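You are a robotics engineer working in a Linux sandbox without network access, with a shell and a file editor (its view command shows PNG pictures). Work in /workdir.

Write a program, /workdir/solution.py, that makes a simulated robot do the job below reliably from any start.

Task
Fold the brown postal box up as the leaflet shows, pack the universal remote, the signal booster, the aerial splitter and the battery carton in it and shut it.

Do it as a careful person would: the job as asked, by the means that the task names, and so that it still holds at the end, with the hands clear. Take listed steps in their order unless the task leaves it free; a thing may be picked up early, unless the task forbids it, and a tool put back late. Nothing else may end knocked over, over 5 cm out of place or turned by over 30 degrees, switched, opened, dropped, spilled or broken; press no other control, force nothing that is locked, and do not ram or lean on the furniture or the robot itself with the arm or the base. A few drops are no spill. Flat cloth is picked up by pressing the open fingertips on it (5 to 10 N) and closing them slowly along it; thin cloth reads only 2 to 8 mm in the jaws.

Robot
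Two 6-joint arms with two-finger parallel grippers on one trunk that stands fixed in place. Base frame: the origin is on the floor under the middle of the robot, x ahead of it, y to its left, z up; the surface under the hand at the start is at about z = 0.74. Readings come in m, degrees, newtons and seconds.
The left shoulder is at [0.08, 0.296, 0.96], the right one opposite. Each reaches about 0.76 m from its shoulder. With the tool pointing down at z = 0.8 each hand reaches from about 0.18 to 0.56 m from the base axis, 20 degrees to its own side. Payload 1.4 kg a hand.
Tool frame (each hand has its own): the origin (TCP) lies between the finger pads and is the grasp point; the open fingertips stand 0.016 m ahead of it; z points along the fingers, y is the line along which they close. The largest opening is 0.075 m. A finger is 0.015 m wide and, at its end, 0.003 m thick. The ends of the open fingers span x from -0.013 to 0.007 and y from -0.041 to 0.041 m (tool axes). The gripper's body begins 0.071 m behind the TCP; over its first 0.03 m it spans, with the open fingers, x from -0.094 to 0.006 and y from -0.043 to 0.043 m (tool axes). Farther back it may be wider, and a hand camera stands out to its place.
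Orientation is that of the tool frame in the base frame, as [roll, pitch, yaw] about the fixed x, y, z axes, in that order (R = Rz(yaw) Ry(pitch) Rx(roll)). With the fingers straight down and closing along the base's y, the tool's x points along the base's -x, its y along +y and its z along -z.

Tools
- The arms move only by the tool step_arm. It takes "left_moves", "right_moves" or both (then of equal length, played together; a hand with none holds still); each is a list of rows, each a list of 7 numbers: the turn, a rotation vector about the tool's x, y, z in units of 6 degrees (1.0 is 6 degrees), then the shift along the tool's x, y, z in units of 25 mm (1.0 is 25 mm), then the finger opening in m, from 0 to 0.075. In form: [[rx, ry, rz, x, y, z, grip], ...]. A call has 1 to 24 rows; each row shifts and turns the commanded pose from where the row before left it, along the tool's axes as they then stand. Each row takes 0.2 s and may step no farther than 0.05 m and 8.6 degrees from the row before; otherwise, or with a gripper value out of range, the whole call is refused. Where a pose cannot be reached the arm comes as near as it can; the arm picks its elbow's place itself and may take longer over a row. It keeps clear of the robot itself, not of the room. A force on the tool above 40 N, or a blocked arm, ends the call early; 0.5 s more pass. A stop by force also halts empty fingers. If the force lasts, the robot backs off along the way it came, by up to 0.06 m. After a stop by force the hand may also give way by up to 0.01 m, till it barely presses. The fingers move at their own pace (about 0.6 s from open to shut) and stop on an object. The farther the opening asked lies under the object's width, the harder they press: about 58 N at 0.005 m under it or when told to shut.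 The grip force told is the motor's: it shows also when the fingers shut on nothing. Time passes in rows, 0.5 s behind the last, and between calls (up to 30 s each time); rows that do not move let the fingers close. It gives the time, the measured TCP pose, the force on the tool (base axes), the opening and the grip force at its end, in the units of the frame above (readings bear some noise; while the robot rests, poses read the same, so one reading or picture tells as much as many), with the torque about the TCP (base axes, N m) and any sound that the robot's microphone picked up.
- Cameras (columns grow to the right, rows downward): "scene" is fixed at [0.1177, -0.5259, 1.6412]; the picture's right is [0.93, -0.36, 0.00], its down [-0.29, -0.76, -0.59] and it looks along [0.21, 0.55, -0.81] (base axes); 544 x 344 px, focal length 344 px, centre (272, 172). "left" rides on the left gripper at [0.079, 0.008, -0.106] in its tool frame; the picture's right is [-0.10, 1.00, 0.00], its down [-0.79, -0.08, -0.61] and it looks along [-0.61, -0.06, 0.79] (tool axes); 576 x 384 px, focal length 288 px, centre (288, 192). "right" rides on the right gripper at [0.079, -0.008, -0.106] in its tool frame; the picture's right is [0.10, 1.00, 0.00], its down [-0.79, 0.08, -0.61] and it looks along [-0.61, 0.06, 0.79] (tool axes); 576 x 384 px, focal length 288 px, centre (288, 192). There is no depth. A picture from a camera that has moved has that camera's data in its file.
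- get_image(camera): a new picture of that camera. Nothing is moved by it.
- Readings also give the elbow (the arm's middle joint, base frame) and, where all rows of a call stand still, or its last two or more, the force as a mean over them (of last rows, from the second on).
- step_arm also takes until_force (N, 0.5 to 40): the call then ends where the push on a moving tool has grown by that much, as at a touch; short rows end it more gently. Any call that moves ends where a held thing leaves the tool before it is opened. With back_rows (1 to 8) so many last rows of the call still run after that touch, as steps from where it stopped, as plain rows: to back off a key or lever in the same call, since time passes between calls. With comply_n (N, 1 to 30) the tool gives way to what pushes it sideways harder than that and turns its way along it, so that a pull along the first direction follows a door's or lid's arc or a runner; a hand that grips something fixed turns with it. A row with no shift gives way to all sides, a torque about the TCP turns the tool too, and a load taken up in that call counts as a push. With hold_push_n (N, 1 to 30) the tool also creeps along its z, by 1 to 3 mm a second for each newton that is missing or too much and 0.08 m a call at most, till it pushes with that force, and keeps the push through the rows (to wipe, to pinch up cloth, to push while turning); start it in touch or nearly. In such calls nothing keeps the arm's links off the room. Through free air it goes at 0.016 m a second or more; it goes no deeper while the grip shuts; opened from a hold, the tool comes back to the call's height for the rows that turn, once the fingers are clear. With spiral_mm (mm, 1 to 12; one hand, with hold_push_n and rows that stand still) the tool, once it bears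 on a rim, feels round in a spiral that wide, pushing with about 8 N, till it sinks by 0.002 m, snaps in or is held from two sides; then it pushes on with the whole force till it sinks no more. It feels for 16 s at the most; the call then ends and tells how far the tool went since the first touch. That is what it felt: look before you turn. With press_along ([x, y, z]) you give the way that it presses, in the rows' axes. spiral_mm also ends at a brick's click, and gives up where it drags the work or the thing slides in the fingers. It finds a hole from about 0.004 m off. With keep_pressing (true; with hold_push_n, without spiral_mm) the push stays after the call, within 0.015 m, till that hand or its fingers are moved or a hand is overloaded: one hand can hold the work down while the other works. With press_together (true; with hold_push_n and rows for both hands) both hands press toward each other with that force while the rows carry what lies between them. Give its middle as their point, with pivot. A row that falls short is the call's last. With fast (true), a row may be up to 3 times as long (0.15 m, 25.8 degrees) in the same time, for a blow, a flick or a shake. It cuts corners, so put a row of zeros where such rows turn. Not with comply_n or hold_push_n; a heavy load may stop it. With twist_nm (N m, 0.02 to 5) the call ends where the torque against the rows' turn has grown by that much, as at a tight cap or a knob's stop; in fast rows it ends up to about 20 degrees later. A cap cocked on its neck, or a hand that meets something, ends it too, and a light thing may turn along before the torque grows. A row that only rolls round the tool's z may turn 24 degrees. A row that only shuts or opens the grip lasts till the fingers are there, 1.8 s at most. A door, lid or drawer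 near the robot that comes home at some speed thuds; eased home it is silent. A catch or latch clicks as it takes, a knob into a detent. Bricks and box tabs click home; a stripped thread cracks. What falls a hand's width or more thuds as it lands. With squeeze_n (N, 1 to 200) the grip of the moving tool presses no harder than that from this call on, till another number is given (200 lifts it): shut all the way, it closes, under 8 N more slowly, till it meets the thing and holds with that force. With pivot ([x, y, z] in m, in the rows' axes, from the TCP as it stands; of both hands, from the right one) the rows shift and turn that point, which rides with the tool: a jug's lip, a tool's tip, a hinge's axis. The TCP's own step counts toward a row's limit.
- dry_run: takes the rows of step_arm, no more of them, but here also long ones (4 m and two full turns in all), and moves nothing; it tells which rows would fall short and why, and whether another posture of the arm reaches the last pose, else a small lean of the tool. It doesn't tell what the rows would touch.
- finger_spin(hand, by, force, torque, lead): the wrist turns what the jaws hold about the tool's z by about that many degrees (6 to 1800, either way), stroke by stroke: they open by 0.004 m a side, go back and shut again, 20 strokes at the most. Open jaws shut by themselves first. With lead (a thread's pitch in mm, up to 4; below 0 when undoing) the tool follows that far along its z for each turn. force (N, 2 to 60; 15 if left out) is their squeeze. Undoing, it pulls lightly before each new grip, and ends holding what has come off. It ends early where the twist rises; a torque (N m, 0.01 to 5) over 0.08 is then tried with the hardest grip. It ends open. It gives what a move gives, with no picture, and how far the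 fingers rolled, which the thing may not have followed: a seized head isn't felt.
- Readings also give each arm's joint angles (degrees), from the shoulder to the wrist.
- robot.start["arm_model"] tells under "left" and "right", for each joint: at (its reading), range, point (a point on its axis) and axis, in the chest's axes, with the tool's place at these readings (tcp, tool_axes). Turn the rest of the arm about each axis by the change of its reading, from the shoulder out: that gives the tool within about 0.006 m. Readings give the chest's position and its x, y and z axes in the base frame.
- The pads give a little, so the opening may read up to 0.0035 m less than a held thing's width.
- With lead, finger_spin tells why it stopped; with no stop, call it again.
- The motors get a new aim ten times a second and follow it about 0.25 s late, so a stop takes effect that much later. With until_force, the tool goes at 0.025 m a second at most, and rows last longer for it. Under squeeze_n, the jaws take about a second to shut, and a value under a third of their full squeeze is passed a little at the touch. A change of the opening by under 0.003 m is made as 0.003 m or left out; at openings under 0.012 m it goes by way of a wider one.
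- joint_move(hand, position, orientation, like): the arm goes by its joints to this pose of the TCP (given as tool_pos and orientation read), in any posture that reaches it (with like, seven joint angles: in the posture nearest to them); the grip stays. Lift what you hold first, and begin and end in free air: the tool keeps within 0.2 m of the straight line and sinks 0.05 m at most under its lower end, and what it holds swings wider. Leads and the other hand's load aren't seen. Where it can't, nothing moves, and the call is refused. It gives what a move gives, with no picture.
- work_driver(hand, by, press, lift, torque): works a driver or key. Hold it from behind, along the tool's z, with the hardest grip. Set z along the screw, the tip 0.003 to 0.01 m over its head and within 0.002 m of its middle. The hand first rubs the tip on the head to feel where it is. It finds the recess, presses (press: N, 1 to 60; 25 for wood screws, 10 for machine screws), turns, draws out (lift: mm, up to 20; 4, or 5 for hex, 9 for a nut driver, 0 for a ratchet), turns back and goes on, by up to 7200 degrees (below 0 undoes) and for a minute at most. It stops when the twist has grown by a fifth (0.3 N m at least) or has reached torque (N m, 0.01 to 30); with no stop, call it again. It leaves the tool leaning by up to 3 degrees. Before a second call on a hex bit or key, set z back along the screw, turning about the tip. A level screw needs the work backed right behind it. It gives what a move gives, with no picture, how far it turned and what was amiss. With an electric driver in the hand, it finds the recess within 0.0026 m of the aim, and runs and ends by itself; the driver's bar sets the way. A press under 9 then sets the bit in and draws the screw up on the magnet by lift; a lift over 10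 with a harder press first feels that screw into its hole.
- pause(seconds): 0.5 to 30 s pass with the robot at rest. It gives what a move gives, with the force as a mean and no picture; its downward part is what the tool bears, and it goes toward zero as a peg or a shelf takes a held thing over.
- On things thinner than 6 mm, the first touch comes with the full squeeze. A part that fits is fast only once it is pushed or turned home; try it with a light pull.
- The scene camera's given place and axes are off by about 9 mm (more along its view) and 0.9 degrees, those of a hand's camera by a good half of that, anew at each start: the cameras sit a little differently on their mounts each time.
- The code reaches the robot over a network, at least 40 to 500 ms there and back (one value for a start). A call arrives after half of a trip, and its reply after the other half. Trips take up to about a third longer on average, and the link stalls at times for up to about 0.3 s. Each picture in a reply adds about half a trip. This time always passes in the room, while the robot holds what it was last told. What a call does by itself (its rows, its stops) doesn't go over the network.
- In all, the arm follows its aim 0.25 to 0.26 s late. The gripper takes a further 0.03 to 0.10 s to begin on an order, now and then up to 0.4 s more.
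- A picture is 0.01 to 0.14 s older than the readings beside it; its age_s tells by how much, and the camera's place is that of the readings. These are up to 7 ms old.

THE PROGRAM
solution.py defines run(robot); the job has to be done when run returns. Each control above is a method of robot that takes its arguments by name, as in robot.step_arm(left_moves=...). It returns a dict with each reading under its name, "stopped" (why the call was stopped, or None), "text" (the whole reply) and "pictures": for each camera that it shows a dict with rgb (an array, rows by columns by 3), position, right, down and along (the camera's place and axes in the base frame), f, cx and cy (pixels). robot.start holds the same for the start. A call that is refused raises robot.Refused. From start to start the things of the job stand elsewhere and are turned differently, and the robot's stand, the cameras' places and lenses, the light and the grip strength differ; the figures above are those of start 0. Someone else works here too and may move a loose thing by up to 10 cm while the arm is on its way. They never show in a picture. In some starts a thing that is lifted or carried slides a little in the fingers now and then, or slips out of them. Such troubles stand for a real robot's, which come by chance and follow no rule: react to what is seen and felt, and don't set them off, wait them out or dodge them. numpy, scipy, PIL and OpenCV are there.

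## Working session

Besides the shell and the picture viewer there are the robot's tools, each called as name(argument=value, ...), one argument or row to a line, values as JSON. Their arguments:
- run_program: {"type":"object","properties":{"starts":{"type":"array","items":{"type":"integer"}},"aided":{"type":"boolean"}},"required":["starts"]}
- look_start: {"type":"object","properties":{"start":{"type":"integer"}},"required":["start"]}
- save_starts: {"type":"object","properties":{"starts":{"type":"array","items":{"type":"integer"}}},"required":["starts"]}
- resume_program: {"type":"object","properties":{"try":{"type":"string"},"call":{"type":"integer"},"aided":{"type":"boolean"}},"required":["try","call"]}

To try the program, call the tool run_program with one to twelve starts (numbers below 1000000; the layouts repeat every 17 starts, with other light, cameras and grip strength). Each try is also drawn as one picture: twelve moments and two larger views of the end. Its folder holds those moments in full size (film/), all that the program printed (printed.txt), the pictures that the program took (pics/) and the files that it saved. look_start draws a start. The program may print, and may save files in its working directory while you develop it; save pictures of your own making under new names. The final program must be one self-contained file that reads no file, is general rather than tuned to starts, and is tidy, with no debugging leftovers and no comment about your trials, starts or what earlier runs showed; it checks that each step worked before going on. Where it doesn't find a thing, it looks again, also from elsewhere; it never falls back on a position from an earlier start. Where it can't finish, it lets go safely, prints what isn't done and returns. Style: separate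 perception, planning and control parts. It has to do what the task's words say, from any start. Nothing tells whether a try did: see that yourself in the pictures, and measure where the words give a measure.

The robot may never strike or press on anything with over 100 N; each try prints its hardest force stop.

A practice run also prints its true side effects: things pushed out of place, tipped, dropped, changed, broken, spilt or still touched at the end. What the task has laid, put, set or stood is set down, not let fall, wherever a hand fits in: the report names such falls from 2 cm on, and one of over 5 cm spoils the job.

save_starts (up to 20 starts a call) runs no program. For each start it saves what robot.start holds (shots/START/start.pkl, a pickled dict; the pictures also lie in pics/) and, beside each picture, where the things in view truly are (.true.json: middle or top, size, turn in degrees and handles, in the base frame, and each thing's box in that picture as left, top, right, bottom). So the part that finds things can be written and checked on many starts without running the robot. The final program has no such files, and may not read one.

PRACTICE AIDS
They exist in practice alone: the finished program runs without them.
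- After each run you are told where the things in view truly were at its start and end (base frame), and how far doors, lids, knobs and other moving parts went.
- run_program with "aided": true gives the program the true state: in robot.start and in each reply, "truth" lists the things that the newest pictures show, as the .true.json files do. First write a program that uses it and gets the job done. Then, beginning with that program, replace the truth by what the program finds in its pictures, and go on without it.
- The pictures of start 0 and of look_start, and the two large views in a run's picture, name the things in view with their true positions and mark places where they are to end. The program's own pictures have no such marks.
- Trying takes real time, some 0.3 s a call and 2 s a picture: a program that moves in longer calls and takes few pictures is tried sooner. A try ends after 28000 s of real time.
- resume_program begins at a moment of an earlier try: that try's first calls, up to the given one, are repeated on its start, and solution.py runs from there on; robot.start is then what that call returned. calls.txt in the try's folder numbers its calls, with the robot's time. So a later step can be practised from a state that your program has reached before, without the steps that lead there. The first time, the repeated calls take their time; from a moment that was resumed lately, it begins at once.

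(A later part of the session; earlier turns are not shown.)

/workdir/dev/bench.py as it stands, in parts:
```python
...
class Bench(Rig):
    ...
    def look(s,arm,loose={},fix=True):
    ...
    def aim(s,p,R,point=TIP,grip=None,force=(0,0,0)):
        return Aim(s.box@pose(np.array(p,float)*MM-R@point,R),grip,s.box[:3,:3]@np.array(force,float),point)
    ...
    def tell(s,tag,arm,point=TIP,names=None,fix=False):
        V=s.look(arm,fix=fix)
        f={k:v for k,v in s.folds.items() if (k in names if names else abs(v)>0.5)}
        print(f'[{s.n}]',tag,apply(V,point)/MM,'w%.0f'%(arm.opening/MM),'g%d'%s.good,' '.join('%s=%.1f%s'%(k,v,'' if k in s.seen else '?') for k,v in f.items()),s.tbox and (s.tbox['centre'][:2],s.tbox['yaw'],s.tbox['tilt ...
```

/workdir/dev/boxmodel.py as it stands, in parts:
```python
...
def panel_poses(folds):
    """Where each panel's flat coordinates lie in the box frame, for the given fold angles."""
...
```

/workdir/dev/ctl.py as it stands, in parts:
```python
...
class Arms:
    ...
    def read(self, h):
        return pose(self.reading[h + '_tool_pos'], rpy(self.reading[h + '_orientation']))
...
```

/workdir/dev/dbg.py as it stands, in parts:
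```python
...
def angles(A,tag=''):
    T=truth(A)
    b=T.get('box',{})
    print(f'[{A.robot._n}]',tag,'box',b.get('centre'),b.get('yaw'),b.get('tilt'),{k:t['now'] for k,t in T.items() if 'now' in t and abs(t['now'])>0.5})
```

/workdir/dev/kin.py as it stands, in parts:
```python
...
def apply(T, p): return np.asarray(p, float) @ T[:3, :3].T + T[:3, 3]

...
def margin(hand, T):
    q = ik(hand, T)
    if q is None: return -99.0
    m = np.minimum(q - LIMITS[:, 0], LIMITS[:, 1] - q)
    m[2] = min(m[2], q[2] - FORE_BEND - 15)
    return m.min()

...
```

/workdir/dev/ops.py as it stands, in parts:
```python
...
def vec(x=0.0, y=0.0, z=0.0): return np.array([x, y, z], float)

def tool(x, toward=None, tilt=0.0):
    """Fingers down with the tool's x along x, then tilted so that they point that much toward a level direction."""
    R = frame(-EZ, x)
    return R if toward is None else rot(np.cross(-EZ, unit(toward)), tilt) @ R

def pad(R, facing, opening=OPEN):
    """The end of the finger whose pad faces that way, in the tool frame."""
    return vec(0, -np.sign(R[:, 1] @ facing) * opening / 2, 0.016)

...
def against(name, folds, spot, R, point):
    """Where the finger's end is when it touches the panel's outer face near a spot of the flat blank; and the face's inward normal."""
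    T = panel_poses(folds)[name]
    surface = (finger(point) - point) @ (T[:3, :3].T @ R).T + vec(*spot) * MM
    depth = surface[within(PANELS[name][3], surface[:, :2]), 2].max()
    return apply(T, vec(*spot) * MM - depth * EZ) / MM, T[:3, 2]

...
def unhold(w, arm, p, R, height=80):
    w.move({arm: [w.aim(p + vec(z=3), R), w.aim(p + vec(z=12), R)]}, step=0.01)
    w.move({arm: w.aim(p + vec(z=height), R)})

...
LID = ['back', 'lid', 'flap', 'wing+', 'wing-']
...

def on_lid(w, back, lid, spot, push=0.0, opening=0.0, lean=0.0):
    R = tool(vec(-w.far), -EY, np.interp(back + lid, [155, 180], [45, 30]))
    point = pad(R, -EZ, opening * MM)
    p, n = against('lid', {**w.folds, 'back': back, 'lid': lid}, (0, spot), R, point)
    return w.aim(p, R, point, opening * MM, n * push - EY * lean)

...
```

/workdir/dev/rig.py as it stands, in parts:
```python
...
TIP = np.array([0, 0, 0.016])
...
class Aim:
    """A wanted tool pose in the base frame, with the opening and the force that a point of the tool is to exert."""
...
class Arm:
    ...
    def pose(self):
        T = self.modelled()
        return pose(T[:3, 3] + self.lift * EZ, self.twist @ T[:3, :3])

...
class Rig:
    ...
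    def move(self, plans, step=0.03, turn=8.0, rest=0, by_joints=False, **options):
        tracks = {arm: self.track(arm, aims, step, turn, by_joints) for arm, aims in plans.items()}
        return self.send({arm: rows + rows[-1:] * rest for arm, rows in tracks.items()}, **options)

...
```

```bash
cd /workdir
python - <<'E'
s=open('dev/ops.py').read()
s=s[:s.index('def on_lid')]
s+='''def on_lid(w, back, lid, spot, push=0.0):
    R = tool(vec(-w.far), -EY, 45)
    p, n = against('lid', {**w.folds, 'back': back, 'lid': lid}, (0, spot), R, TIP)
    return w.aim(p, R, TIP, 0, n * push)

def sweep_lid(w, arm):
    R = tool(vec(-w.far), -EY, 45)
    w.move({arm: w.aim(vec(0, 305, 110), R, grip=0)}, by_joints=True, step=0.045)
    keys = [(13, 7, 262, 1), (22, 13, 262, 1), (32, 18, 262, 1), (43, 24, 260, 1), (56, 28, 255, 1), (68, 28, 235, 1), (78, 30, 215, 1), (85, 37, 212, 1), (88, 47, 212, 1), (88, 58, 212, 1)]
    w.move({arm: [w.aim(vec(0, 300, 8), R), w.aim(vec(0, 275, 6), R)] + [on_lid(w, *k) for k in keys]}, step=0.025, rest=1)
    w.tell('over', arm, TIP, LID)

def astride(w, lid, lower, push=(0, 0), up=0.0, a=20):
    """The upper finger on the lid; the lower one's end at (y, drop below the upper)."""
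    U = apply(panel_poses({**w.folds, 'back': 88.5, 'lid': lid})['lid'], vec(0, 283.5 - a) * MM) / MM + vec(z=up)
    span = vec(0, U[1] - lower[0], lower[1])
    opening = np.linalg.norm(span) * MM
    R = tool(vec(-w.far), EY, np.degrees(np.arctan2(span[2], span[1])))
    return w.aim(U - span / 2, R, TIP, opening, vec(0, push[0], -push[1]))
'''
open('dev/ops.py','w').write(s)
E
cat > solution.py <<'E'
import sys; sys.path.insert(0,'/workdir/dev')
from bench import *
from ops import *
def run(robot):
    w=Bench(robot,(36,252)); F,L=w.F,w.L
    RH=tool(vec(-w.far),EY,42); p=vec(0,-79.5,49)
    sweep_lid(w,L)
    def both(tag):
        w.tell(tag+' F%s'%F.force,F,pad(F.pose()[:3,:3],EY,F.opening),LID[:3])
    w.move({F:[w.aim(p+vec(z=3),RH),w.aim(p+vec(0,-15,12),RH),w.aim(vec(0,-125,100),tool(vec(-w.far),EY,25),grip=0.04),astride(w,58,(-95,15),up=25)]},step=0.025,rest=2)
    w.look(F); both('above')
    w.move({F:[astride(w,l,(-90,14),(0,1)) for l in (58,62,66)]},step=0.01,rest=2); both('held')
    RA=tool(vec(-w.far),-EY,24); q=vec(0,86.5,-3)
    T=L.pose(); T[:3,3]+=w.box[:3,:3]@vec(0,0.05,0.03)
    w.move({L:[Aim(T),w.aim(vec(0,125,70),RA),w.aim(q+vec(0,14,12),RA)]},rest=2); w.look(L); w.tell('behind',L)
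    w.move({L:[w.aim(q+vec(0,0,9),RA),w.aim(q+vec(0,0,3),RA),w.aim(q+vec(0,0,3),RA,force=vec(z=-20))]},step=0.005,rest=1); w.tell('anchor',L,TIP,LID[:3])
    w.look(F); both('ready')
    w.move({F:[astride(w,66,lo,(f,1)) for lo,f in (((-84,15),0),((-78,18),1),((-72,21),2.5),((-66,23),4),((-62,24),5))]},step=0.006,rest=3); both('in')
    w.move({F:[astride(w,l,(-64,24.5),(5,1.5)) for l in (70,74,78.5)]},step=0.008,rest=2); both('down')
    w.move({F:[astride(w,l,lo,(f,g)) for l,lo,f,g in ((80,(-78,20),2,3),(81,(-95,12),0,3),(83,(-108,12),0,3))]},step=0.008,rest=2); both('out')
    w.move({F:[astride(w,l,(-108,12),(0,4)) for l in (87,92)]},step=0.006,rest=4); both('home')
    w.move({F:[astride(w,92,(-108,12),up=u) for u in (5,30,90)]},step=0.015,rest=2)
    unhold(w,L,q+vec(0,3),RA,120); both('off')
    robot.pause(seconds=30); both('off')
E
grep -n "free" runs/036_start0/printed.txt | cut -c1-80
```

```text
4:[236] free [ 18.8 300.6  28.2] w75 g79 front=89.4? rim=90.3 inner=88.8 flap=68
6:[252] free [ 96.7 215.9 119. ] w40 g154 back=29.1? lid=5.2 flap=68.5 wing+=90.
```

resume_program(
  try="036_start0",
  call=252,
  aided=true,
)

```text
start 0: the program ran to its end; ended at 477 s after 30 calls; force stops 0; side effects: wj box lid is still touched; picture: runs/037_start0/film.png
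truly, at the start (base frame, m): brown postal box middle [0.321, 0.082, 0.741], turned -177.0 degrees; universal remote middle [0.435, 0.46, 0.749], turned -163.0 degrees; brown postal box inside top [0.321, 0.081, 0.743], turned -177.0 degrees; signal booster middle [0.614, -0.173, 0.751], turned -76.0 degrees; aerial splitter middle [0.363, -0.322, 0.748], turned 140.0 degrees; battery carton middle [0.243, 0.437, 0.748], turned -157.0 degrees; brown postal box inner wall middle [0.312, 0.244, 0.741], turned to -0.0 degrees (shut 90.0, open 0.0); brown postal box wall top middle [0.314, 0.216, 0.741], turned to -0.0 degrees (shut 90.0, open 0.0); brown postal box lid flap middle [0.337, -0.221, 0.741], turned to 0.0 degrees (shut 90.0, open 0.0); brown postal box front wall middle [0.315, 0.188, 0.741], turned to -0.0 degrees (shut 90.0, open 0.0); brown postal box left front ear middle [0.441, 0.196, 0.741], turned to -0.0 degrees (shut 90.0, open 0.0); brown postal box right front ear middle [0.189, 0.183, 0.741], turned to -0.0 degrees (shut 90.0, open 0.0); brown postal box left side middle [0.447, 0.089, 0.741], turned to 0.0 degrees (shut 90.0, open 0.0); brown postal box right side middle [0.195, 0.075, 0.741], turned to 0.0 degrees (shut 90.0, open 0.0); brown postal box right lid wing middle [0.217, -0.134, 0.741], turned to 0.0 degrees (shut 90.0, open 0.0); brown postal box lid middle [0.332, -0.125, 0.741], turned to 0.0 degrees (shut 90.0, open 0.0)
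truly, at the end (base frame, m): brown postal box middle [0.376, 0.158, 0.742], turned -171.0 degrees; universal remote middle [0.435, 0.46, 0.749], turned -163.0 degrees; brown postal box inside top [0.377, 0.156, 0.743], turned -171.0 degrees; signal booster middle [0.614, -0.173, 0.751], turned -76.0 degrees; aerial splitter middle [0.363, -0.322, 0.748], turned 140.0 degrees; battery carton middle [0.243, 0.437, 0.748], turned -157.0 degrees; brown postal box lid middle [0.396, 0.036, 0.855], turned to 30.9 degrees (shut 90.0, open 0.0); brown postal box lid flap middle [0.395, 0.044, 0.938], turned to 76.8 degrees (shut 90.0, open 0.0); brown postal box wall top middle [0.364, 0.236, 0.791], turned to 90.3 degrees (shut 90.0, open 0.0); brown postal box left lid wing middle [0.486, 0.069, 0.861], turned to 98.6 degrees (shut 90.0, open 0.0); brown postal box back wall middle [0.392, 0.062, 0.761], turned to 51.0 degrees (shut 90.0, open 0.0); brown postal box inner wall middle [0.364, 0.232, 0.766], turned to 88.9 degrees (shut 90.0, open 0.0); brown postal box front wall middle [0.363, 0.239, 0.766], turned to 89.4 degrees (shut 90.0, open 0.0); brown postal box right back ear middle [0.316, 0.067, 0.766], turned to 86.7 degrees (shut 90.0, open 0.0); brown postal box left back ear middle [0.463, 0.092, 0.766], turned to 88.2 degrees (shut 90.0, open 0.0); brown postal box left side middle [0.477, 0.175, 0.766], turned to 89.3 degrees (shut 90.0, open 0.0)
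truly, parts that move: brown postal box inner wall turns from 90 (shut) to 0 (open) degrees: -0 at the start, -0 to 88.9 on the way, 88.9 at the end; brown postal box wall top turns from 90 (shut) to 0 (open) degrees: -0 at the start, -0 to 90.3 on the way, 90.3 at the end; brown postal box lid flap turns from 90 (shut) to 0 (open) degrees: 0 at the start, 0 to 141.7 on the way, 76.8 at the end; brown postal box front wall turns from 90 (shut) to 0 (open) degrees: -0 at the start, -0 to 89.4 on the way, 89.4 at the end; brown postal box left front ear turns from 90 (shut) to 0 (open) degrees: -0 at the start, -0 to 89.6 on the way, 89.6 at the end; brown postal box right front ear turns from 90 (shut) to 0 (open) degrees: -0 at the start, -0 to 89.6 on the way, 89.6 at the end; brown postal box left side turns from 90 (shut) to 0 (open) degrees: 0 at the start, 0 to 89.3 on the way, 89.3 at the end; brown postal box right side turns from 90 (shut) to 0 (open) degrees: 0 at the start, 0 to 89.5 on the way, 89.5 at the end
[256] over [ 7.1 22.3 93.4] w0 g86 back=90.5 lid=55.0 flap=68.5 wing+=90.4 wing-=98.7 ([0.379, 0.048], 180.0, 0)
[259] above F[-3.7  6.  -3. ] [ -1.4 -14.1 142.2] w69 g102 back=88.7 lid=38.0 flap=141.6 ([0.381, 0.076], 180.0, 0)
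[261] held F[-0.4  0.8  2.4] [  2.6 -45.6 109.1] w56 g95 back=81.5 lid=57.0 flap=108.6 ([0.38, 0.069], -179.0, 0)
[264] behind [ 12.4 121.4   7.3] w0 g6 front=89.4 rim=90.3 inner=88.9 back=52.0 lid=31.4 flap=76.9 side+=89.5 front ear+=89.6? back ear+=90.1? wing+=90.4 side-=89.3 front ear-=89.6? back ear-=90.1? wing-=98.7 ([0.381, 0.091], -177.0, 0)
[266] anchor [ 11.2 121.8  -3.9] w0 g0 back=52.3 lid=31.0 flap=76.9 ([0.382, 0.122], -175.0, 0)
[268] ready F[-1.6  1.2  1.6] [  5.4   7.9 110.2] w56 g75 back=52.3 lid=31.0 flap=76.9 ([0.382, 0.122], -175.0, 0)
[270] in F[-1.4 -0.6  1.4] [  2.  -30.  111.4] w34 g124 back=52.3 lid=31.0 flap=76.9? ([0.382, 0.122], -175.0, 0)
[272] down F[-0.6 -0.4  2. ] [  0.7 -40.3  84.7] w32 g122 back=52.3 lid=31.0 flap=76.9? ([0.382, 0.122], -175.0, 0)
[274] out F[-2.7  0.3  0.4] [ -2.6 -48.4  69.3] w61 g96 back=52.2 lid=31.0 flap=76.9? ([0.382, 0.122], -175.0, 0)
[276] home F[-0.3 -0.1  1.6] [ -0.9 -50.2  49.1] w58 g87 back=52.2 lid=31.0 flap=76.9? ([0.382, 0.122], -175.0, 0)
[280] off F[ 1.2  0.1 -2.1] [ -3.7 -11.1 136.4] w58 g127 back=50.8 lid=30.9 flap=76.9 ([0.377, 0.158], -171.0, 0)
[282] off F[ 1.2  0.1 -2.1] [ -4.5 -10.8 138.2] w58 g123 back=51.0 lid=30.9 flap=76.8 ([0.376, 0.158], -171.0, 0)
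```

```bash
cd /workdir; python - <<'E'
s=open('dev/ops.py').read()
s=s[:s.index('def astride')]
s+='''def astride(w, lid, flap, push=(0, 0), up=0.0, lever=28):
    """One finger's end on the lid and the other's on the flap, for these fold angles."""
    poses = panel_poses({**w.folds, 'back': 88.5, 'lid': lid, 'flap': flap})
    upper, lower = (apply(poses[n], vec(0, y) * MM) / MM + vec(z=up) for n, y in (('lid', 263.5), ('flap', 283.5 + lever)))
    span = upper - lower
    R = tool(vec(-w.far), EY, np.degrees(np.arctan2(span[2], span[1])))
    return w.aim(upper - span / 2, R, TIP, np.linalg.norm(span) * MM, vec(0, push[0], -push[1]))
'''
open('dev/ops.py','w').write(s)
E
cat > solution.py <<'E'
import sys; sys.path.insert(0,'/workdir/dev')
from bench import *
from ops import *
def run(robot):
    w=Bench(robot,(37,256)); F,L=w.F,w.L
    RH=tool(vec(-w.far),EY,42); p=vec(0,-79.5,49)
    def both(tag):
        w.tell(tag+' F%s'%F.force,F,pad(F.pose()[:3,:3],EY,F.opening),LID[:3])
    R=tool(vec(-w.far),EY,25)
    w.move({F:[w.aim(p+vec(z=3),RH),w.aim(p+vec(0,-15,12),RH),w.aim(vec(0,-125,100),R),w.aim(vec(0,-110,165),R,grip=0.05)]},step=0.025,rest=2)
    w.look(F); both('above')
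    w.move({F:[astride(w,55,60,up=25,lever=38)]+[astride(w,l,60,(0,1),lever=33) for l in (56,61,66)]},step=0.01,rest=2); both('held')
    RA=tool(vec(-w.far),-EY,24); q=vec(0,86.5,-3)
    T=L.pose(); T[:3,3]+=w.box[:3,:3]@vec(0,0.08,0.02)
    w.move({L:[Aim(T),w.aim(vec(0,135,70),RA),w.aim(q+vec(0,30,25),RA)]},rest=2); w.look(L); w.tell('behind',L,TIP,LID[:3])
    w.move({L:[w.aim(q+vec(0,10,10),RA),w.aim(q+vec(0,0,8),RA),w.aim(q+vec(0,0,3),RA),w.aim(q+vec(0,0,3),RA,force=vec(z=-20))]},step=0.008,rest=1); w.tell('anchor',L,TIP,LID[:3])
    w.look(F); both('ready')
    w.move({F:[astride(w,66,a,(f,1)) for a,f in ((68,0),(78,1),(88,2.5),(98,4),(108,5))]},step=0.006,rest=3); both('in')
    w.move({F:[astride(w,l,108,(5,1.5)) for l in (70,74,78.5)]},step=0.008,rest=2); both('down')
    w.move({F:[astride(w,l,a,(f,g),lever=b) for l,a,f,g,b in ((80,80,2,3,26),(81,45,0,3,30),(83,20,0,3,36))]},step=0.008,rest=2); both('out')
    w.move({F:[astride(w,l,20,(0,4),lever=38) for l in (87,92)]},step=0.006,rest=4); both('home')
    w.move({F:[astride(w,92,20,up=u,lever=38) for u in (5,30,90)]},step=0.015,rest=2)
    unhold(w,L,q+vec(0,5),RA,120); both('off')
    robot.pause(seconds=30); both('off')
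E
```

```text
(no output)
```

resume_program(
  try="037_start0",
  call=256,
  aided=true,
)

```text
start 0: the program ran to its end; ended at 476 s after 26 calls; force stops 0; side effects: none; picture: runs/038_start0/film.png
truly, at the start (base frame, m): brown postal box middle [0.321, 0.082, 0.741], turned -177.0 degrees; universal remote middle [0.435, 0.46, 0.749], turned -163.0 degrees; brown postal box inside top [0.321, 0.081, 0.743], turned -177.0 degrees; signal booster middle [0.614, -0.173, 0.751], turned -76.0 degrees; aerial splitter middle [0.363, -0.322, 0.748], turned 140.0 degrees; battery carton middle [0.243, 0.437, 0.748], turned -157.0 degrees; brown postal box inner wall middle [0.312, 0.244, 0.741], turned to -0.0 degrees (shut 90.0, open 0.0); brown postal box wall top middle [0.314, 0.216, 0.741], turned to -0.0 degrees (shut 90.0, open 0.0); brown postal box lid flap middle [0.337, -0.221, 0.741], turned to 0.0 degrees (shut 90.0, open 0.0); brown postal box front wall middle [0.315, 0.188, 0.741], turned to -0.0 degrees (shut 90.0, open 0.0); brown postal box left front ear middle [0.441, 0.196, 0.741], turned to -0.0 degrees (shut 90.0, open 0.0); brown postal box right front ear middle [0.189, 0.183, 0.741], turned to -0.0 degrees (shut 90.0, open 0.0); brown postal box left side middle [0.447, 0.089, 0.741], turned to 0.0 degrees (shut 90.0, open 0.0); brown postal box right side middle [0.195, 0.075, 0.741], turned to 0.0 degrees (shut 90.0, open 0.0); brown postal box right lid wing middle [0.217, -0.134, 0.741], turned to 0.0 degrees (shut 90.0, open 0.0); brown postal box lid middle [0.332, -0.125, 0.741], turned to 0.0 degrees (shut 90.0, open 0.0)
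truly, at the end (base frame, m): universal remote middle [0.435, 0.46, 0.749], turned -163.0 degrees; signal booster middle [0.614, -0.173, 0.751], turned -76.0 degrees; aerial splitter middle [0.363, -0.322, 0.748], turned 140.0 degrees; battery carton middle [0.243, 0.437, 0.748], turned -157.0 degrees; brown postal box lid flap middle [0.385, 0.124, 0.81], turned to 89.1 degrees (shut 90.0, open 0.0); brown postal box wall top middle [0.385, 0.134, 0.79], turned to 92.2 degrees (shut 90.0, open 0.0); brown postal box back wall middle [0.385, -0.028, 0.766], turned to 86.1 degrees (shut 90.0, open 0.0); brown postal box lid middle [0.385, 0.045, 0.81], turned to 79.3 degrees (shut 90.0, open 0.0); brown postal box front wall middle [0.385, 0.137, 0.766], turned to 89.4 degrees (shut 90.0, open 0.0); brown postal box left side middle [0.487, 0.056, 0.766], turned to 89.4 degrees (shut 90.0, open 0.0); leaflet middle [0.673, 0.108, 0.873], turned -81.0 degrees
truly, parts that move: brown postal box inner wall turns from 90 (shut) to 0 (open) degrees: -0 at the start, -0 to 88.9 on the way, 86.9 at the end; brown postal box wall top turns from 90 (shut) to 0 (open) degrees: -0 at the start, -0 to 92.2 on the way, 92.2 at the end; brown postal box lid flap turns from 90 (shut) to 0 (open) degrees: 0 at the start, 0 to 92.1 on the way, 89.1 at the end; brown postal box front wall turns from 90 (shut) to 0 (open) degrees: -0 at the start, -0 to 89.8 on the way, 89.4 at the end; brown postal box left front ear turns from 90 (shut) to 0 (open) degrees: -0 at the start, -0 to 89.6 on the way, 89.6 at the end; brown postal box right front ear turns from 90 (shut) to 0 (open) degrees: -0 at the start, -0 to 89.6 on the way, 89.6 at the end; brown postal box left side turns from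 90 (shut) to 0 (open) degrees: 0 at the start, 0 to 89.4 on the way, 89.4 at the end; brown postal box right side turns from 90 (shut) to 0 (open) degrees: 0 at the start, 0 to 89.5 on the way, 89.5 at the end
[259] above F[ 0.8  0.7 -1.5] [  3.6 -84.2 170.6] w50 g204 back=90.5 lid=53.6 flap=68.5 ([0.382, 0.052], -180.0, 0)
[261] held F[ 3.  -1.7 -0.1] [  3.8 -36.  103.6] w48 g135 back=90.5 lid=64.3 flap=68.5 ([0.382, 0.053], -179.0, 0)
[264] behind [  2.8 120.   21.5] w0 g58 back=90.5 lid=64.0 flap=68.5 ([0.382, 0.053], -179.0, 0)
[266] anchor [ 5.6 89.1 -2.3] w0 g25 back=90.5 lid=63.8 flap=68.5 ([0.382, 0.054], -179.0, 0)
[268] ready F[-0.8  0.  -0.6] [  4.3 -35.2 105.6] w48 g132 back=90.5 lid=63.8 flap=68.5 ([0.382, 0.054], -179.0, 0)
[270] in F[0.4 1.1 2.2] [  1.8 -40.8 113.9] w31 g122 back=84.6 lid=70.6 flap=89.3 ([0.384, 0.047], -180.0, 0)
[272] down F[-0.2  1.7  3. ] [  1.8 -51.   83.8] w31 g124 back=86.1 lid=79.5 flap=92.1 ([0.384, 0.047], -180.0, 0)
[274] out F[-1.5  1.4 12.9] [  1.  -40.1  85.1] w56 g129 back=86.0 lid=79.3 flap=89.0 ([0.384, 0.047], -180.0, 0)
[276] home F[ 1.6  7.  32.2] [  1.  -40.2  84.3] w56 g122 back=85.9 lid=79.5 flap=88.8 ([0.384, 0.047], -180.0, 0)
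[280] off F[ 0.2  0.4 -2. ] [  1.5 -50.1 138.7] w56 g215 back=86.1 lid=79.3 flap=89.1 ([0.385, 0.055], -180.0, 0)
[282] off F[ 0.2  0.4 -2. ] [  0.9 -49.5 140.3] w56 g214 back=86.1 lid=79.3 flap=89.1 ([0.385, 0.055], -180.0, 0)
```

```bash
cd /workdir; cat > solution.py <<'E'
import sys; sys.path.insert(0,'/workdir/dev')
from bench import *
from ops import *
def run(robot):
    w=Bench(robot,(38,264)); F,L=w.F,w.L
    def both(tag):
        w.tell(tag+' F%s'%F.force,F,pad(F.pose()[:3,:3],-EY,F.opening),LID[:3])
    RA=tool(vec(-w.far),-EY,22); q=vec(0,80,-3)
    w.move({L:[w.aim(q+vec(0,15,10),RA),w.aim(q+vec(0,0,8),RA),w.aim(q+vec(0,0,3),RA),w.aim(q+vec(0,0,3),RA,force=vec(z=-20))]},step=0.008,rest=1); w.tell('anchor',L,TIP,LID[:3])
    w.look(F); both('ready')
    w.move({F:[astride(w,66,a,(f,1)) for a,f in ((68,0),(78,1),(88,2.5),(98,4),(108,5),(120,6))]},step=0.006,rest=3); both('in')
    w.move({F:[astride(w,l,120,(6,1.5)) for l in (70,74,78.5)]},step=0.008,rest=2); both('down')
    w.move({F:[astride(w,l,a,(f,g),lever=b) for l,a,f,g,b in ((80,100,3,2,26),(81,75,0,3,26),(82,45,0,3,30),(83,20,0,3,36))]},step=0.008,rest=2); both('out')
    w.move({F:[astride(w,l,20,(0,4),lever=38) for l in (87,92)]},step=0.006,rest=4); both('home')
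    w.move({F:[astride(w,92,20,up=u,lever=38) for u in (5,30,90)]},step=0.015,rest=2)
    unhold(w,L,q+vec(0,10),RA,120); both('off')
    robot.pause(seconds=30); both('off')
E
```

```text
(no output)
```

resume_program(
  try="038_start0",
  call=264,
  aided=true,
)

```text
start 0: the program ran to its end; ended at 476 s after 18 calls; force stops 0; side effects: none; picture: runs/039_start0/film.png
truly, at the start (base frame, m): brown postal box middle [0.321, 0.082, 0.741], turned -177.0 degrees; universal remote middle [0.435, 0.46, 0.749], turned -163.0 degrees; brown postal box inside top [0.321, 0.081, 0.743], turned -177.0 degrees; signal booster middle [0.614, -0.173, 0.751], turned -76.0 degrees; aerial splitter middle [0.363, -0.322, 0.748], turned 140.0 degrees; battery carton middle [0.243, 0.437, 0.748], turned -157.0 degrees; brown postal box inner wall middle [0.312, 0.244, 0.741], turned to -0.0 degrees (shut 90.0, open 0.0); brown postal box wall top middle [0.314, 0.216, 0.741], turned to -0.0 degrees (shut 90.0, open 0.0); brown postal box lid flap middle [0.337, -0.221, 0.741], turned to 0.0 degrees (shut 90.0, open 0.0); brown postal box front wall middle [0.315, 0.188, 0.741], turned to -0.0 degrees (shut 90.0, open 0.0); brown postal box left front ear middle [0.441, 0.196, 0.741], turned to -0.0 degrees (shut 90.0, open 0.0); brown postal box right front ear middle [0.189, 0.183, 0.741], turned to -0.0 degrees (shut 90.0, open 0.0); brown postal box left side middle [0.447, 0.089, 0.741], turned to 0.0 degrees (shut 90.0, open 0.0); brown postal box right side middle [0.195, 0.075, 0.741], turned to 0.0 degrees (shut 90.0, open 0.0); brown postal box right lid wing middle [0.217, -0.134, 0.741], turned to 0.0 degrees (shut 90.0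, open 0.0); brown postal box lid middle [0.332, -0.125, 0.741], turned to 0.0 degrees (shut 90.0, open 0.0)
truly, at the end (base frame, m): universal remote middle [0.435, 0.46, 0.749], turned -163.0 degrees; signal booster middle [0.614, -0.173, 0.751], turned -76.0 degrees; aerial splitter middle [0.363, -0.322, 0.748], turned 140.0 degrees; battery carton middle [0.243, 0.437, 0.748], turned -157.0 degrees; brown postal box lid flap middle [0.386, 0.13, 0.81], turned to 89.1 degrees (shut 90.0, open 0.0); brown postal box wall top middle [0.386, 0.14, 0.79], turned to 91.6 degrees (shut 90.0, open 0.0); brown postal box back wall middle [0.383, -0.022, 0.766], turned to 86.1 degrees (shut 90.0, open 0.0); brown postal box lid middle [0.384, 0.051, 0.81], turned to 79.2 degrees (shut 90.0, open 0.0); brown postal box front wall middle [0.386, 0.143, 0.766], turned to 89.4 degrees (shut 90.0, open 0.0); brown postal box left lid wing middle [0.479, 0.057, 0.793], turned to 97.4 degrees (shut 90.0, open 0.0); brown postal box left side middle [0.486, 0.06, 0.766], turned to 89.3 degrees (shut 90.0, open 0.0); leaflet middle [0.673, 0.108, 0.873], turned -81.0 degrees
truly, parts that move: brown postal box inner wall turns from 90 (shut) to 0 (open) degrees: -0 at the start, -0 to 88.9 on the way, 87.6 at the end; brown postal box wall top turns from 90 (shut) to 0 (open) degrees: -0 at the start, -0 to 91.6 on the way, 91.6 at the end; brown postal box lid flap turns from 90 (shut) to 0 (open) degrees: 0 at the start, 0 to 113.5 on the way, 89.1 at the end; brown postal box front wall turns from 90 (shut) to 0 (open) degrees: -0 at the start, -0 to 89.8 on the way, 89.4 at the end; brown postal box left front ear turns from 90 (shut) to 0 (open) degrees: -0 at the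 start, -0 to 89.6 on the way, 89.6 at the end; brown postal box right front ear turns from 90 (shut) to 0 (open) degrees: -0 at the start, -0 to 89.6 on the way, 89.6 at the end; brown postal box left side turns from 90 (shut) to 0 (open) degrees: 0 at the start, 0 to 89.3 on the way, 89.3 at the end; brown postal box right side turns from 90 (shut) to 0 (open) degrees: 0 at the start, 0 to 89.5 on the way, 89.5 at the end
[266] anchor [ 6.2 84.2 -3.7] w0 g14 back=90.5 lid=63.7 flap=68.5 ([0.382, 0.054], -179.0, 0)
[268] ready F[-0.4  0.2  0.1] [  4.1 -81.3  94.4] w48 g126 back=90.5 lid=63.7 flap=68.5 ([0.382, 0.054], -179.0, 0)
[270] in F[-0.5  3.   3.5] [  1.9 -54.   93.2] w28 g106 back=84.1 lid=68.0 flap=111.8 ([0.382, 0.053], -179.0, 0)
[272] down F[-0.6  2.9  3. ] [  2.1 -59.   58.1] w28 g73 back=86.0 lid=79.4 flap=113.5 ([0.383, 0.053], -180.0, 0)
[274] out F[-2.1  1.  10.7] [  1.9 -90.8  75.2] w56 g126 back=86.0 lid=79.2 flap=89.0 ([0.385, 0.053], 179.0, 0)
[276] home F[ 0.8  6.5 31.1] [  3.1 -88.6  62.7] w56 g113 back=85.9 lid=79.5 flap=88.8 ([0.385, 0.053], 179.0, 0)
[280] off F[ 1.9 -1.3 -1.6] [  2.2 -99.4 126.2] w56 g211 back=86.1 lid=79.2 flap=89.1 ([0.384, 0.061], 179.0, 0)
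[282] off F[ 1.9 -1.3 -1.6] [  2.  -99.1 127.4] w56 g214 back=86.1 lid=79.2 flap=89.1 ([0.384, 0.061], 179.0, 0)
```

```bash
cd /workdir; cat > solution.py <<'E'
import sys; sys.path.insert(0,'/workdir/dev')
from bench import *
from ops import *
def run(robot):
    w=Bench(robot,(39,270)); F,L=w.F,w.L
    def both(tag):
        w.tell(tag+' F%s'%F.force,F,pad(F.pose()[:3,:3],-EY,F.opening),LID[:3])
    RA=tool(vec(-w.far),-EY,22); q=vec(0,80,-3)
    w.move({F:[astride(w,l,a,(6,g),lever=b) for l,a,g,b in ((70,120,1.5,28),(74,118,1.5,27),(78,116,2,25),(80.5,112,3,21),(83,106,4,16))]},step=0.008,rest=2); both('down')
    w.move({F:[astride(w,l,a,(f,g),lever=b) for l,a,f,g,b in ((83.5,75,2,4,18),(84,45,0,4,26),(85,20,0,4,36))]},step=0.008,rest=2); both('out')
    w.move({F:[astride(w,l,20,(0,4),lever=38) for l in (88,92)]},step=0.006,rest=4); both('home')
    w.move({F:[astride(w,92,20,up=u,lever=38) for u in (5,30,90)]},step=0.015,rest=2); both('off')
    unhold(w,L,q+vec(0,22),RA,120); both('off')
    robot.pause(seconds=30); both('off')
E
```

```text
(no output)
```

resume_program(
  try="039_start0",
  call=270,
  aided=true,
)

```text
start 0: the program ran to its end; ended at 476 s after 13 calls; force stops 0; side effects: none; picture: runs/040_start0/film.png
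truly, at the start (base frame, m): brown postal box middle [0.321, 0.082, 0.741], turned -177.0 degrees; universal remote middle [0.435, 0.46, 0.749], turned -163.0 degrees; brown postal box inside top [0.321, 0.081, 0.743], turned -177.0 degrees; signal booster middle [0.614, -0.173, 0.751], turned -76.0 degrees; aerial splitter middle [0.363, -0.322, 0.748], turned 140.0 degrees; battery carton middle [0.243, 0.437, 0.748], turned -157.0 degrees; brown postal box inner wall middle [0.312, 0.244, 0.741], turned to -0.0 degrees (shut 90.0, open 0.0); brown postal box wall top middle [0.314, 0.216, 0.741], turned to -0.0 degrees (shut 90.0, open 0.0); brown postal box lid flap middle [0.337, -0.221, 0.741], turned to 0.0 degrees (shut 90.0, open 0.0); brown postal box front wall middle [0.315, 0.188, 0.741], turned to -0.0 degrees (shut 90.0, open 0.0); brown postal box left front ear middle [0.441, 0.196, 0.741], turned to -0.0 degrees (shut 90.0, open 0.0); brown postal box right front ear middle [0.189, 0.183, 0.741], turned to -0.0 degrees (shut 90.0, open 0.0); brown postal box left side middle [0.447, 0.089, 0.741], turned to 0.0 degrees (shut 90.0, open 0.0); brown postal box right side middle [0.195, 0.075, 0.741], turned to 0.0 degrees (shut 90.0, open 0.0); brown postal box right lid wing middle [0.217, -0.134, 0.741], turned to 0.0 degrees (shut 90.0, open 0.0); brown postal box lid middle [0.332, -0.125, 0.741], turned to 0.0 degrees (shut 90.0, open 0.0)
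truly, at the end (base frame, m): universal remote middle [0.435, 0.46, 0.749], turned -163.0 degrees; signal booster middle [0.614, -0.173, 0.751], turned -76.0 degrees; aerial splitter middle [0.363, -0.322, 0.748], turned 140.0 degrees; battery carton middle [0.243, 0.437, 0.748], turned -157.0 degrees; brown postal box wall top middle [0.38, 0.145, 0.791], turned to 90.3 degrees (shut 90.0, open 0.0); brown postal box back wall middle [0.38, -0.016, 0.766], turned to 87.5 degrees (shut 90.0, open 0.0); brown postal box lid flap middle [0.38, 0.137, 0.77], turned to 87.1 degrees (shut 90.0, open 0.0); brown postal box inner wall middle [0.38, 0.142, 0.766], turned to 88.9 degrees (shut 90.0, open 0.0); brown postal box front wall middle [0.38, 0.149, 0.766], turned to 89.4 degrees (shut 90.0, open 0.0); brown postal box lid middle [0.38, 0.06, 0.791], turned to 92.5 degrees (shut 90.0, open 0.0); brown postal box left side middle [0.482, 0.067, 0.766], turned to 89.3 degrees (shut 90.0, open 0.0); leaflet middle [0.673, 0.108, 0.873], turned -81.0 degrees
truly, parts that move: brown postal box inner wall turns from 90 (shut) to 0 (open) degrees: -0 at the start, -0 to 88.9 on the way, 88.9 at the end; brown postal box wall top turns from 90 (shut) to 0 (open) degrees: -0 at the start, -0 to 90.3 on the way, 90.3 at the end; brown postal box lid flap turns from 90 (shut) to 0 (open) degrees: 0 at the start, 0 to 111.8 on the way, 87.1 at the end; brown postal box front wall turns from 90 (shut) to 0 (open) degrees: -0 at the start, -0 to 89.4 on the way, 89.4 at the end; brown postal box left front ear turns from 90 (shut) to 0 (open) degrees: -0 at the start, -0 to -0 on the way, -0 at the end; brown postal box right front ear turns from 90 (shut) to 0 (open) degrees: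 -0 at the start, -0 to -0 on the way, -0 at the end; brown postal box left side turns from 90 (shut) to 0 (open) degrees: 0 at the start, 0 to 89.3 on the way, 89.3 at the end; brown postal box right side turns from 90 (shut) to 0 (open) degrees: 0 at the start, 0 to 0 on the way, 0 at the end
[272] down F[-0.7  3.5  0.1] [  1.5 -65.8  57.2] w24 g143 back=86.6 lid=83.8 flap=107.7 ([0.384, 0.053], -180.0, 0)
[274] out F[-3.1  0.9  1.6] [ -1.5 -94.7  61.3] w56 g117 back=86.8 lid=85.4 flap=91.4 ([0.384, 0.053], -180.0, 0)
[276] home F[-0.1 -0.2  2.2] [ -2.9 -98.5  38.7] w59 g118 back=87.5 lid=92.5 flap=87.1 ([0.384, 0.053], -180.0, 0)
[278] off F[ 0.7 -0.1 -2.1] [ -3.9 -99.5 123.5] w59 g164 back=87.5 lid=92.5 flap=87.1 ([0.384, 0.053], -180.0, 0)
[281] off F[ 0.4 -0.2 -1.7] [ -4.1 -99.4 123.7] w59 g182 back=87.5 lid=92.5 flap=87.1 ([0.384, 0.053], -180.0, 0)
[283] off F[ 0.4 -0.2 -1.7] [ -4.6 -98.9 125.4] w59 g182 back=87.5 lid=92.5 flap=87.1 ([0.384, 0.053], -180.0, 0)
```

```bash
cd /workdir; cp solution.py tmp/shut_ok.py
cat tmp/fit2.py tmp/tips.py; python - <<'E'
import json,glob,pickle,numpy as np
for n in range(17):
    th={}
    for f in glob.glob(f'/workdir/shots/{n}/pics/*.true.json'):
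        for t in json.load(open(f))['things']: th[t['name']]=t
    s=pickle.load(open(f'/workdir/shots/{n}/start.pkl','rb'))
    o=lambda k:'%s(%.2f,%.2f,%4d)'%(k.split()[-1][:3],*th[k]['centre'][:2],th[k]['yaw']) if k in th else k.split()[-1][:3]+' ?'
    print(n,th.get('brown postal box',{}).get('foot_top_z'),*[o(k) for k in ('brown postal box','universal remote','battery carton','signal booster','aerial splitter','leaflet')],[k for k in th if not any(x in k for x in ('brown','remote','carton','booster','splitter','leaflet'))])
print(th['leaflet'])
E
```

```text
import sys; sys.path.insert(0,'/workdir/tmp')
from fit0 import *
from tips import find_tips
L,h=pickle.load(open('tmp/fit1.pkl','rb'))
def mountof(e):
    hd=e['cam']; return inv(pose(e['reading'][hd+'_tool_pos'],rpy(e['reading'][hd+'_orientation'])))@camT(e['pic'])
M0={hd:[mountof(e) for e in L if e['cam']==hd] for hd in SIDE}
for hd in SIDE:
    print(np.array([m[:3,3]*1000 for m in M0[hd]]).round(1).tolist())
tips={}
for hd in SIDE:
    im=np.max([e['pic']['rgb'] for e in L if e['cam']==hd],0); p=[e['pic'] for e in L if e['cam']==hd][0]
    gs=proj(p,M0[hd][0],np.array([(0.007,-0.0385,0.0135),(0.007,0.0385,0.0135)]))
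    tips[hd]=(p,find_tips(im,gs)[:,:2]); print(tips[hd][1])
def model(x,e):
    hd=e['cam']; y=x[3:].reshape(2,12)[int(hd=='right')]
    q=ik(hd,pose(e['reading'][hd+'_tool_pos'],rpy(e['reading'][hd+'_orientation'])))
    T=fk(hd,q+y[:6]); M=M0[hd][0]@pose(y[6:9]/1000,rotv(np.radians(y[9:])))
    return T,M
def f(x):
    BB=B@pose([x[0]/1000,x[1]/1000,0],rot(EZ,x[2])); r=[x[:3]/[.4,.4,.3],x[3:]/np.tile([2,2,2,3,3,3,5,5,8,.5,.5,.5],2)]
    for e in L:
        T,M=model(x,e); X,n,q,ok=e['obs']; X=X*[1,1,0.28]
        r.append(((proj(e['pic'],inv(BB)@T@M,X)-q)*n).sum(1)/np.sqrt(len(X))*3)
    for e in (L[0],L[-1]):
        T,M=model(x,e); p,t=tips[e['cam']]
        r.append((proj(p,M,np.array([(0.007,-0.0385,0.0135),(0.007,0.0385,0.0135)]))-t).ravel()/0.5)
    return np.concatenate(r)
r=least_squares(f,np.zeros(27)); x=r.x
print(x[:3],'\n',x[3:].reshape(2,12).round(2),r.fun[-8:])
BB=B@pose([x[0]/1000,x[1]/1000,0],rot(EZ,x[2]))
for e in L:
    T,M=model(x,e); Tt=BB@e['C']@inv(M); hd=e['cam']
    X,n,q,ok=e['obs']
    print(hd,'true-read',((T[:3,3]-e['reading'][hd+'_tool_pos'])*1000).round(1),'resid',((Tt[:3,3]-T[:3,3])*1000).round(1),np.degrees(logr(Tt[:3,:3]@T[:3,:3].T)).round(2),np.sqrt(np.mean((((proj(e['pic'],inv(BB)@T@M,X*[1,1,.28])-q)*n).sum(1))**2)).round(2))
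import sys; sys.path.insert(0,'/workdir/dev')
from kin import *
import pickle, cv2
from scipy.ndimage import map_coordinates
def find_tips(im,guess):
    g=cv2.GaussianBlur(im.astype(np.float32).max(2),(0,0),0.6)
    out=[]
    for u,v in guess:
        u=int(u);v=int(v)
        win=g[v-28:v+45,u-28:u+28]
        dark=np.percentile(win[-12:],15); bright=np.median(win[:12])
        big=cv2.resize(win,None,fx=4,fy=4,interpolation=cv2.INTER_CUBIC)
        n,lab,st,_=cv2.connectedComponentsWithStats((big<(dark+bright)/2+0.1*(bright-dark)).astype(np.uint8))
        k=1+np.argmax([ (lab[-1]==i).sum() for i in range(1,n)])
        ys,xs=np.nonzero(lab==k); top=ys.min(); m=ys<top+6
        out.append([u-28+(xs[m].mean()+0.5)/4-0.5,v-28+top/4-0.5,bright/max(dark,1)])
    return np.array(out)
if __name__=='__main__':
  np.set_printoptions(precision=1,suppress=True,linewidth=200)
  for h in ['left','right']:
    R=[]
    for s in range(17):
        d=pickle.load(open(f'shots/{s}/start.pkl','rb')); p=d['pictures'][h]
        T=pose(d[h+'_tool_pos'],rpy(d[h+'_orientation']))
        C=inv(T)@pose(p['position'],np.c_[p['right'],p['down'],p['along']])
        X=apply(inv(C),[(0.006,-0.0385,0.016),(0.006,0.0385,0.016)]); gs=X[:,:2]/X[:,2:]*p['f']+[p['cx']-.5,p['cy']-.5]
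        t=find_tips(p['rgb'],gs)
        rays=np.c_[(t[:,:2]-[p['cx']-.5,p['cy']-.5])/p['f'],[1,1]]@C[:3,:3].T
        # tips share x,z and are 0.077 apart in y
        A=np.c_[rays[0],-rays[1]]; lam=np.linalg.lstsq(A,[0,-0.077,0],rcond=None)[0]
        P=C[:3,3]+rays*lam[:,None]
        print(h,s,C[:3,3]*1000,C[:3,2]*100,(t[:,:2]-gs).ravel(),t[:,2],P.mean(0)*1000,(P[1]-P[0])*1000); R.append(P.mean(0)*1000)
    print(np.median(R,0),np.std(R,0))
0 [0.74, 0.743] box(0.32,0.08,-177) rem(0.43,0.46,-163) car(0.24,0.44,-157) boo(0.61,-0.17, -76) spl(0.36,-0.32, 140) lea ? []
1 [0.74, 0.743] box(0.38,0.07, 159) rem(0.28,0.31, 118) car(0.48,0.36, -97) boo(0.45,-0.42,  97) spl(0.28,-0.35, 133) lea ? []
2 [0.74, 0.743] box(0.49,-0.02, 163) rem(0.62,0.35,  53) car(0.39,0.30,  36) boo(0.55,-0.43, -12) spl(0.78,-0.31,-102) lea ? []
3 [0.74, 0.743] box(0.42,-0.01, 144) rem(0.46,0.32,  77) car(0.33,0.41,-145) boo(0.54,-0.37,-104) spl(0.41,-0.43, 140) lea ? []
4 [0.74, 0.743] box(0.48,0.06, 172) rem(0.42,0.32, 147) car(0.38,0.44, -27) boo(0.60,-0.41, 109) spl(0.45,-0.41, 167) lea ? []
5 [0.74, 0.743] box(0.46,0.12, 144) rem(0.47,0.40, -81) car(0.63,0.33, -41) boo(0.35,-0.26,  83) spl(0.57,-0.39, -14) lea ? []
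6 [0.74, 0.743] box(0.46,0.09, 163) rem(0.28,0.49,-175) car(0.55,0.38, 138) boo(0.40,-0.32, -91) spl(0.29,-0.27, -33) lea ? []
7 [0.74, 0.743] box(0.47,-0.05,-179) rem(0.65,0.25, -47) car(0.40,0.27,  91) boo(0.54,-0.54,   4) spl(0.48,-0.44,  26) lea ? []
8 [0.74, 0.743] box(0.48,-0.04, 166) rem(0.58,0.24,-122) car(0.35,0.23,  82) boo(0.36,-0.45,  -3) spl(0.64,-0.26,-102) lea ? []
9 [0.74, 0.743] box(0.50,0.04, 167) rem(0.71,0.33, 151) car(0.47,0.33, -60) boo(0.58,-0.36,  38) spl(0.35,-0.39, 171) lea ? []
10 [0.74, 0.743] box(0.48,0.04, -21) rem(0.41,0.37, 121) car(0.51,0.48,-163) boo(0.53,-0.23, -69) spl(0.34,-0.19, -57) lea ? []
11 [0.74, 0.743] box(0.39,-0.04, 169) rem(0.42,0.32,  64) car(0.24,0.33,  75) boo(0.23,-0.45, -36) spl(0.51,-0.40,  40) lea ? []
12 [0.74, 0.743] box(0.38,-0.06, 168) rem(0.49,0.35, -30) car(0.22,0.13,   5) boo(0.45,-0.50, 140) spl(0.31,-0.44,  18) lea ? []
13 [0.74, 0.743] box(0.49,0.01,-171) rem(0.59,0.29, 134) car(0.46,0.29, -10) boo(0.43,-0.37,-108) spl(0.39,-0.46,  79) lea ? []
14 [0.74, 0.743] box(0.42,-0.03, 158) rem(0.44,0.29,-119) car(0.57,0.40,-130) boo(0.44,-0.39,   3) spl(0.39,-0.53, 155) lea ? []
15 [0.74, 0.743] box(0.41,0.11, 155) rem(0.28,0.49,-180) car(0.23,0.24, 162) boo(0.30,-0.40,  35) spl(0.41,-0.32, -12) lea ? []
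16 [0.74, 0.743] box(0.48,0.02,-155) rem(0.42,0.28, -83) car(0.57,0.28, -81) boo(0.66,-0.39, 103) spl(0.52,-0.36,-169) lea ? []Traceback (most recent call last):
  File "<stdin>", line 9, in <module>
KeyError: 'leaflet'
```

```bash
cd /workdir; cat > dev/survey.py <<'E'
from ops import *
def gaze(p,heading,tilt=0,lean=0):
    h=rot(EZ,heading)[:,0]
    return pose(p,rot(h,lean)@tool(-h,h,tilt))
def wide(hand):
    s=SIDE[hand]
    return [gaze([0.27,0.36*s,1.0],30*s,-12),gaze([0.28,0.27*s,1.0],-50*s,-12)]
def close(hand,c):
    s=SIDE[hand]; out=[]
    for dx,dy,dz,h,t,l in ((-.06,.10,.12,-75,10,0),(-.08,.13,.10,0,0,-35),(-.08,.03,.20,-15,0,0),(-.11,0,.08,0,-8,0),(-.04,-.03,.10,-10,15,-30),(-.04,-.05,.09,70,15,0),(-.07,.05,.10,0,5,20)):
        out.append(gaze([np.clip(c[0]+dx,0.28,0.42),np.clip(c[1]*s+dy,-0.06,0.3)*s,0.74+dz],h*s,t,l*s))
    return out
E
python - <<'E'
import sys; sys.path.insert(0,'/workdir/dev')
from survey import *
import json,glob
np.set_printoptions(precision=2,suppress=True,linewidth=200)
for h in SIDE: print([ (round(margin(h,T)),ik(h,T).round()) for T in wide(h)])
for n in range(17):
    t=[t for f in glob.glob(f'/workdir/shots/{n}/pics/*.true.json') for t in json.load(open(f))['things'] if t['name']=='brown postal box'][0]
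    c=np.array(t['centre'])+rot(EZ,t['yaw'])@[0,.07,0]
    s=pickle.load(open(f'/workdir/shots/{n}/start.pkl','rb'))
    print(n,[[round(margin(h,T)) for T in close(h,c)] for h in SIDE],np.array(s['left_tool_pos']),np.array(s['right_tool_pos']),np.array(s['pictures']['scene']['position']),round(s['pictures']['scene']['f']),round(s['pictures']['left']['f']),s['pictures']['scene']['rgb'].shape)
print([ik('left',T).round() for T in close('left',c)])
E
```

```text
[(-1, array([-20.,   8.,  94.,  89.,  88.,  10.])), (1, array([ 18.,   6.,  97.,  87.,  96., -31.]))]
[(-1, array([-20.,   8.,  94.,  89.,  88.,  10.])), (1, array([ 18.,   6.,  97.,  87.,  96., -31.]))]
0 [[47, 41, 17, 32, 50, -9, 24], [47, 41, 15, 30, 54, -11, 20]] [0.32 0.24 1.03] [ 0.29 -0.41  0.95] [ 0.12 -0.53  1.64] 344 288 (344, 544, 3)
1 [[47, 41, 16, 32, 56, -7, 23], [46, 41, 15, 30, 58, -8, 21]] [0.25 0.1  1.02] [ 0.31 -0.12  0.95] [0.12 0.64 1.48] 438 288 (344, 544, 3)
2 [[29, 56, -99, -1, 56, 0, -99], [39, 42, 11, 27, 64, 11, 24]] [0.36 0.17 0.95] [ 0.3  -0.14  1.02] [-0.08 -0.96  2.23] 473 288 (344, 544, 3)
3 [[42, 48, 6, 24, 68, -6, 7], [46, 45, 19, 37, 52, 2, 30]] [0.32 0.1  0.95] [ 0.3  -0.15  0.99] [0.07 0.76 1.41] 454 288 (344, 544, 3)
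4 [[36, 53, -2, 17, 59, 0, 6], [37, 50, 3, 21, 64, 4, 12]] [0.32 0.54 0.95] [ 0.32 -0.11  0.95] [ 0.36 -0.75  1.45] 370 288 (344, 544, 3)
5 [[43, 50, 15, 33, 64, 6, 26], [38, 56, -3, 18, 67, -1, 0]] [0.24 0.49 0.98] [ 0.32 -0.11  0.95] [ 0.23 -0.78  1.9 ] 466 288 (344, 544, 3)
6 [[41, 53, 10, 27, 67, 4, 19], [38, 55, 3, 20, 62, 1, 8]] [0.35 0.19 0.95] [ 0.27 -0.03  0.95] [-0.26 -0.84  2.12] 473 288 (344, 544, 3)
7 [[26, 57, -99, 5, 56, 0, -99], [39, 38, 13, 30, 62, 15, 28]] [0.27 0.05 0.98] [ 0.29 -0.16  1.  ] [ 0.34 -0.8   1.63] 338 288 (344, 544, 3)
8 [[28, 57, -99, 6, 56, 0, -99], [39, 40, 13, 30, 63, 13, 27]] [0.32 0.1  0.97] [ 0.34 -0.2   0.98] [ 0.32 -0.81  1.5 ] 341 288 (344, 544, 3)
9 [[34, 52, -99, 10, 56, 0, -7], [37, 47, 3, 20, 65, 6, 13]] [0.32 0.11 0.95] [ 0.32 -0.11  0.95] [0.12 0.75 1.36] 440 288 (344, 544, 3)
10 [[38, 35, 8, 24, 62, 14, 25], [25, 54, -99, -99, 56, 0, -99]] [0.34 0.21 0.95] [ 0.32 -0.08  0.95] [0.11 1.41 1.87] 473 288 (344, 544, 3)
11 [[39, 52, 2, 24, 68, -6, -6], [45, 46, 20, 39, 48, 6, 34]] [0.27 0.05 0.95] [ 0.34 -0.21  0.95] [0.12 0.76 1.47] 428 288 (344, 544, 3)
12 [[38, 51, 4, 24, 65, -7, -3], [45, 45, 21, 40, 44, 7, 36]] [0.27 0.04 0.95] [ 0.33 -0.26  0.95] [-0.39  1.66  2.22] 473 288 (344, 544, 3)
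13 [[31, 52, -99, -99, 56, 0, -99], [38, 41, 4, 21, 65, 9, 18]] [0.32 0.09 0.95] [ 0.35 -0.19  0.95] [ 0.1  -1.07  1.61] 473 288 (344, 544, 3)
14 [[38, 55, -3, 23, 72, -4, -3], [45, 48, 19, 37, 55, 6, 31]] [0.32 0.1  0.98] [ 0.37 -0.25  0.95] [ 0.11 -1.08  1.71] 434 288 (344, 544, 3)
15 [[45, 47, 17, 35, 57, 0, 27], [42, 49, 8, 25, 70, -5, 11]] [0.37 0.23 0.95] [ 0.32 -0.09  0.95] [-0.01  0.    2.21] 473 288 (344, 544, 3)
16 [[32, 51, -99, -99, 56, 0, -99], [37, 43, 1, 17, 66, 7, 15]] [0.31 0.11 0.95] [ 0.31 -0.11  0.95] [0.37 0.68 1.37] 344 288 (344, 544, 3)Traceback (most recent call last):
  File "<stdin>", line 11, in <module>
AttributeError: 'NoneType' object has no attribute 'round'
```

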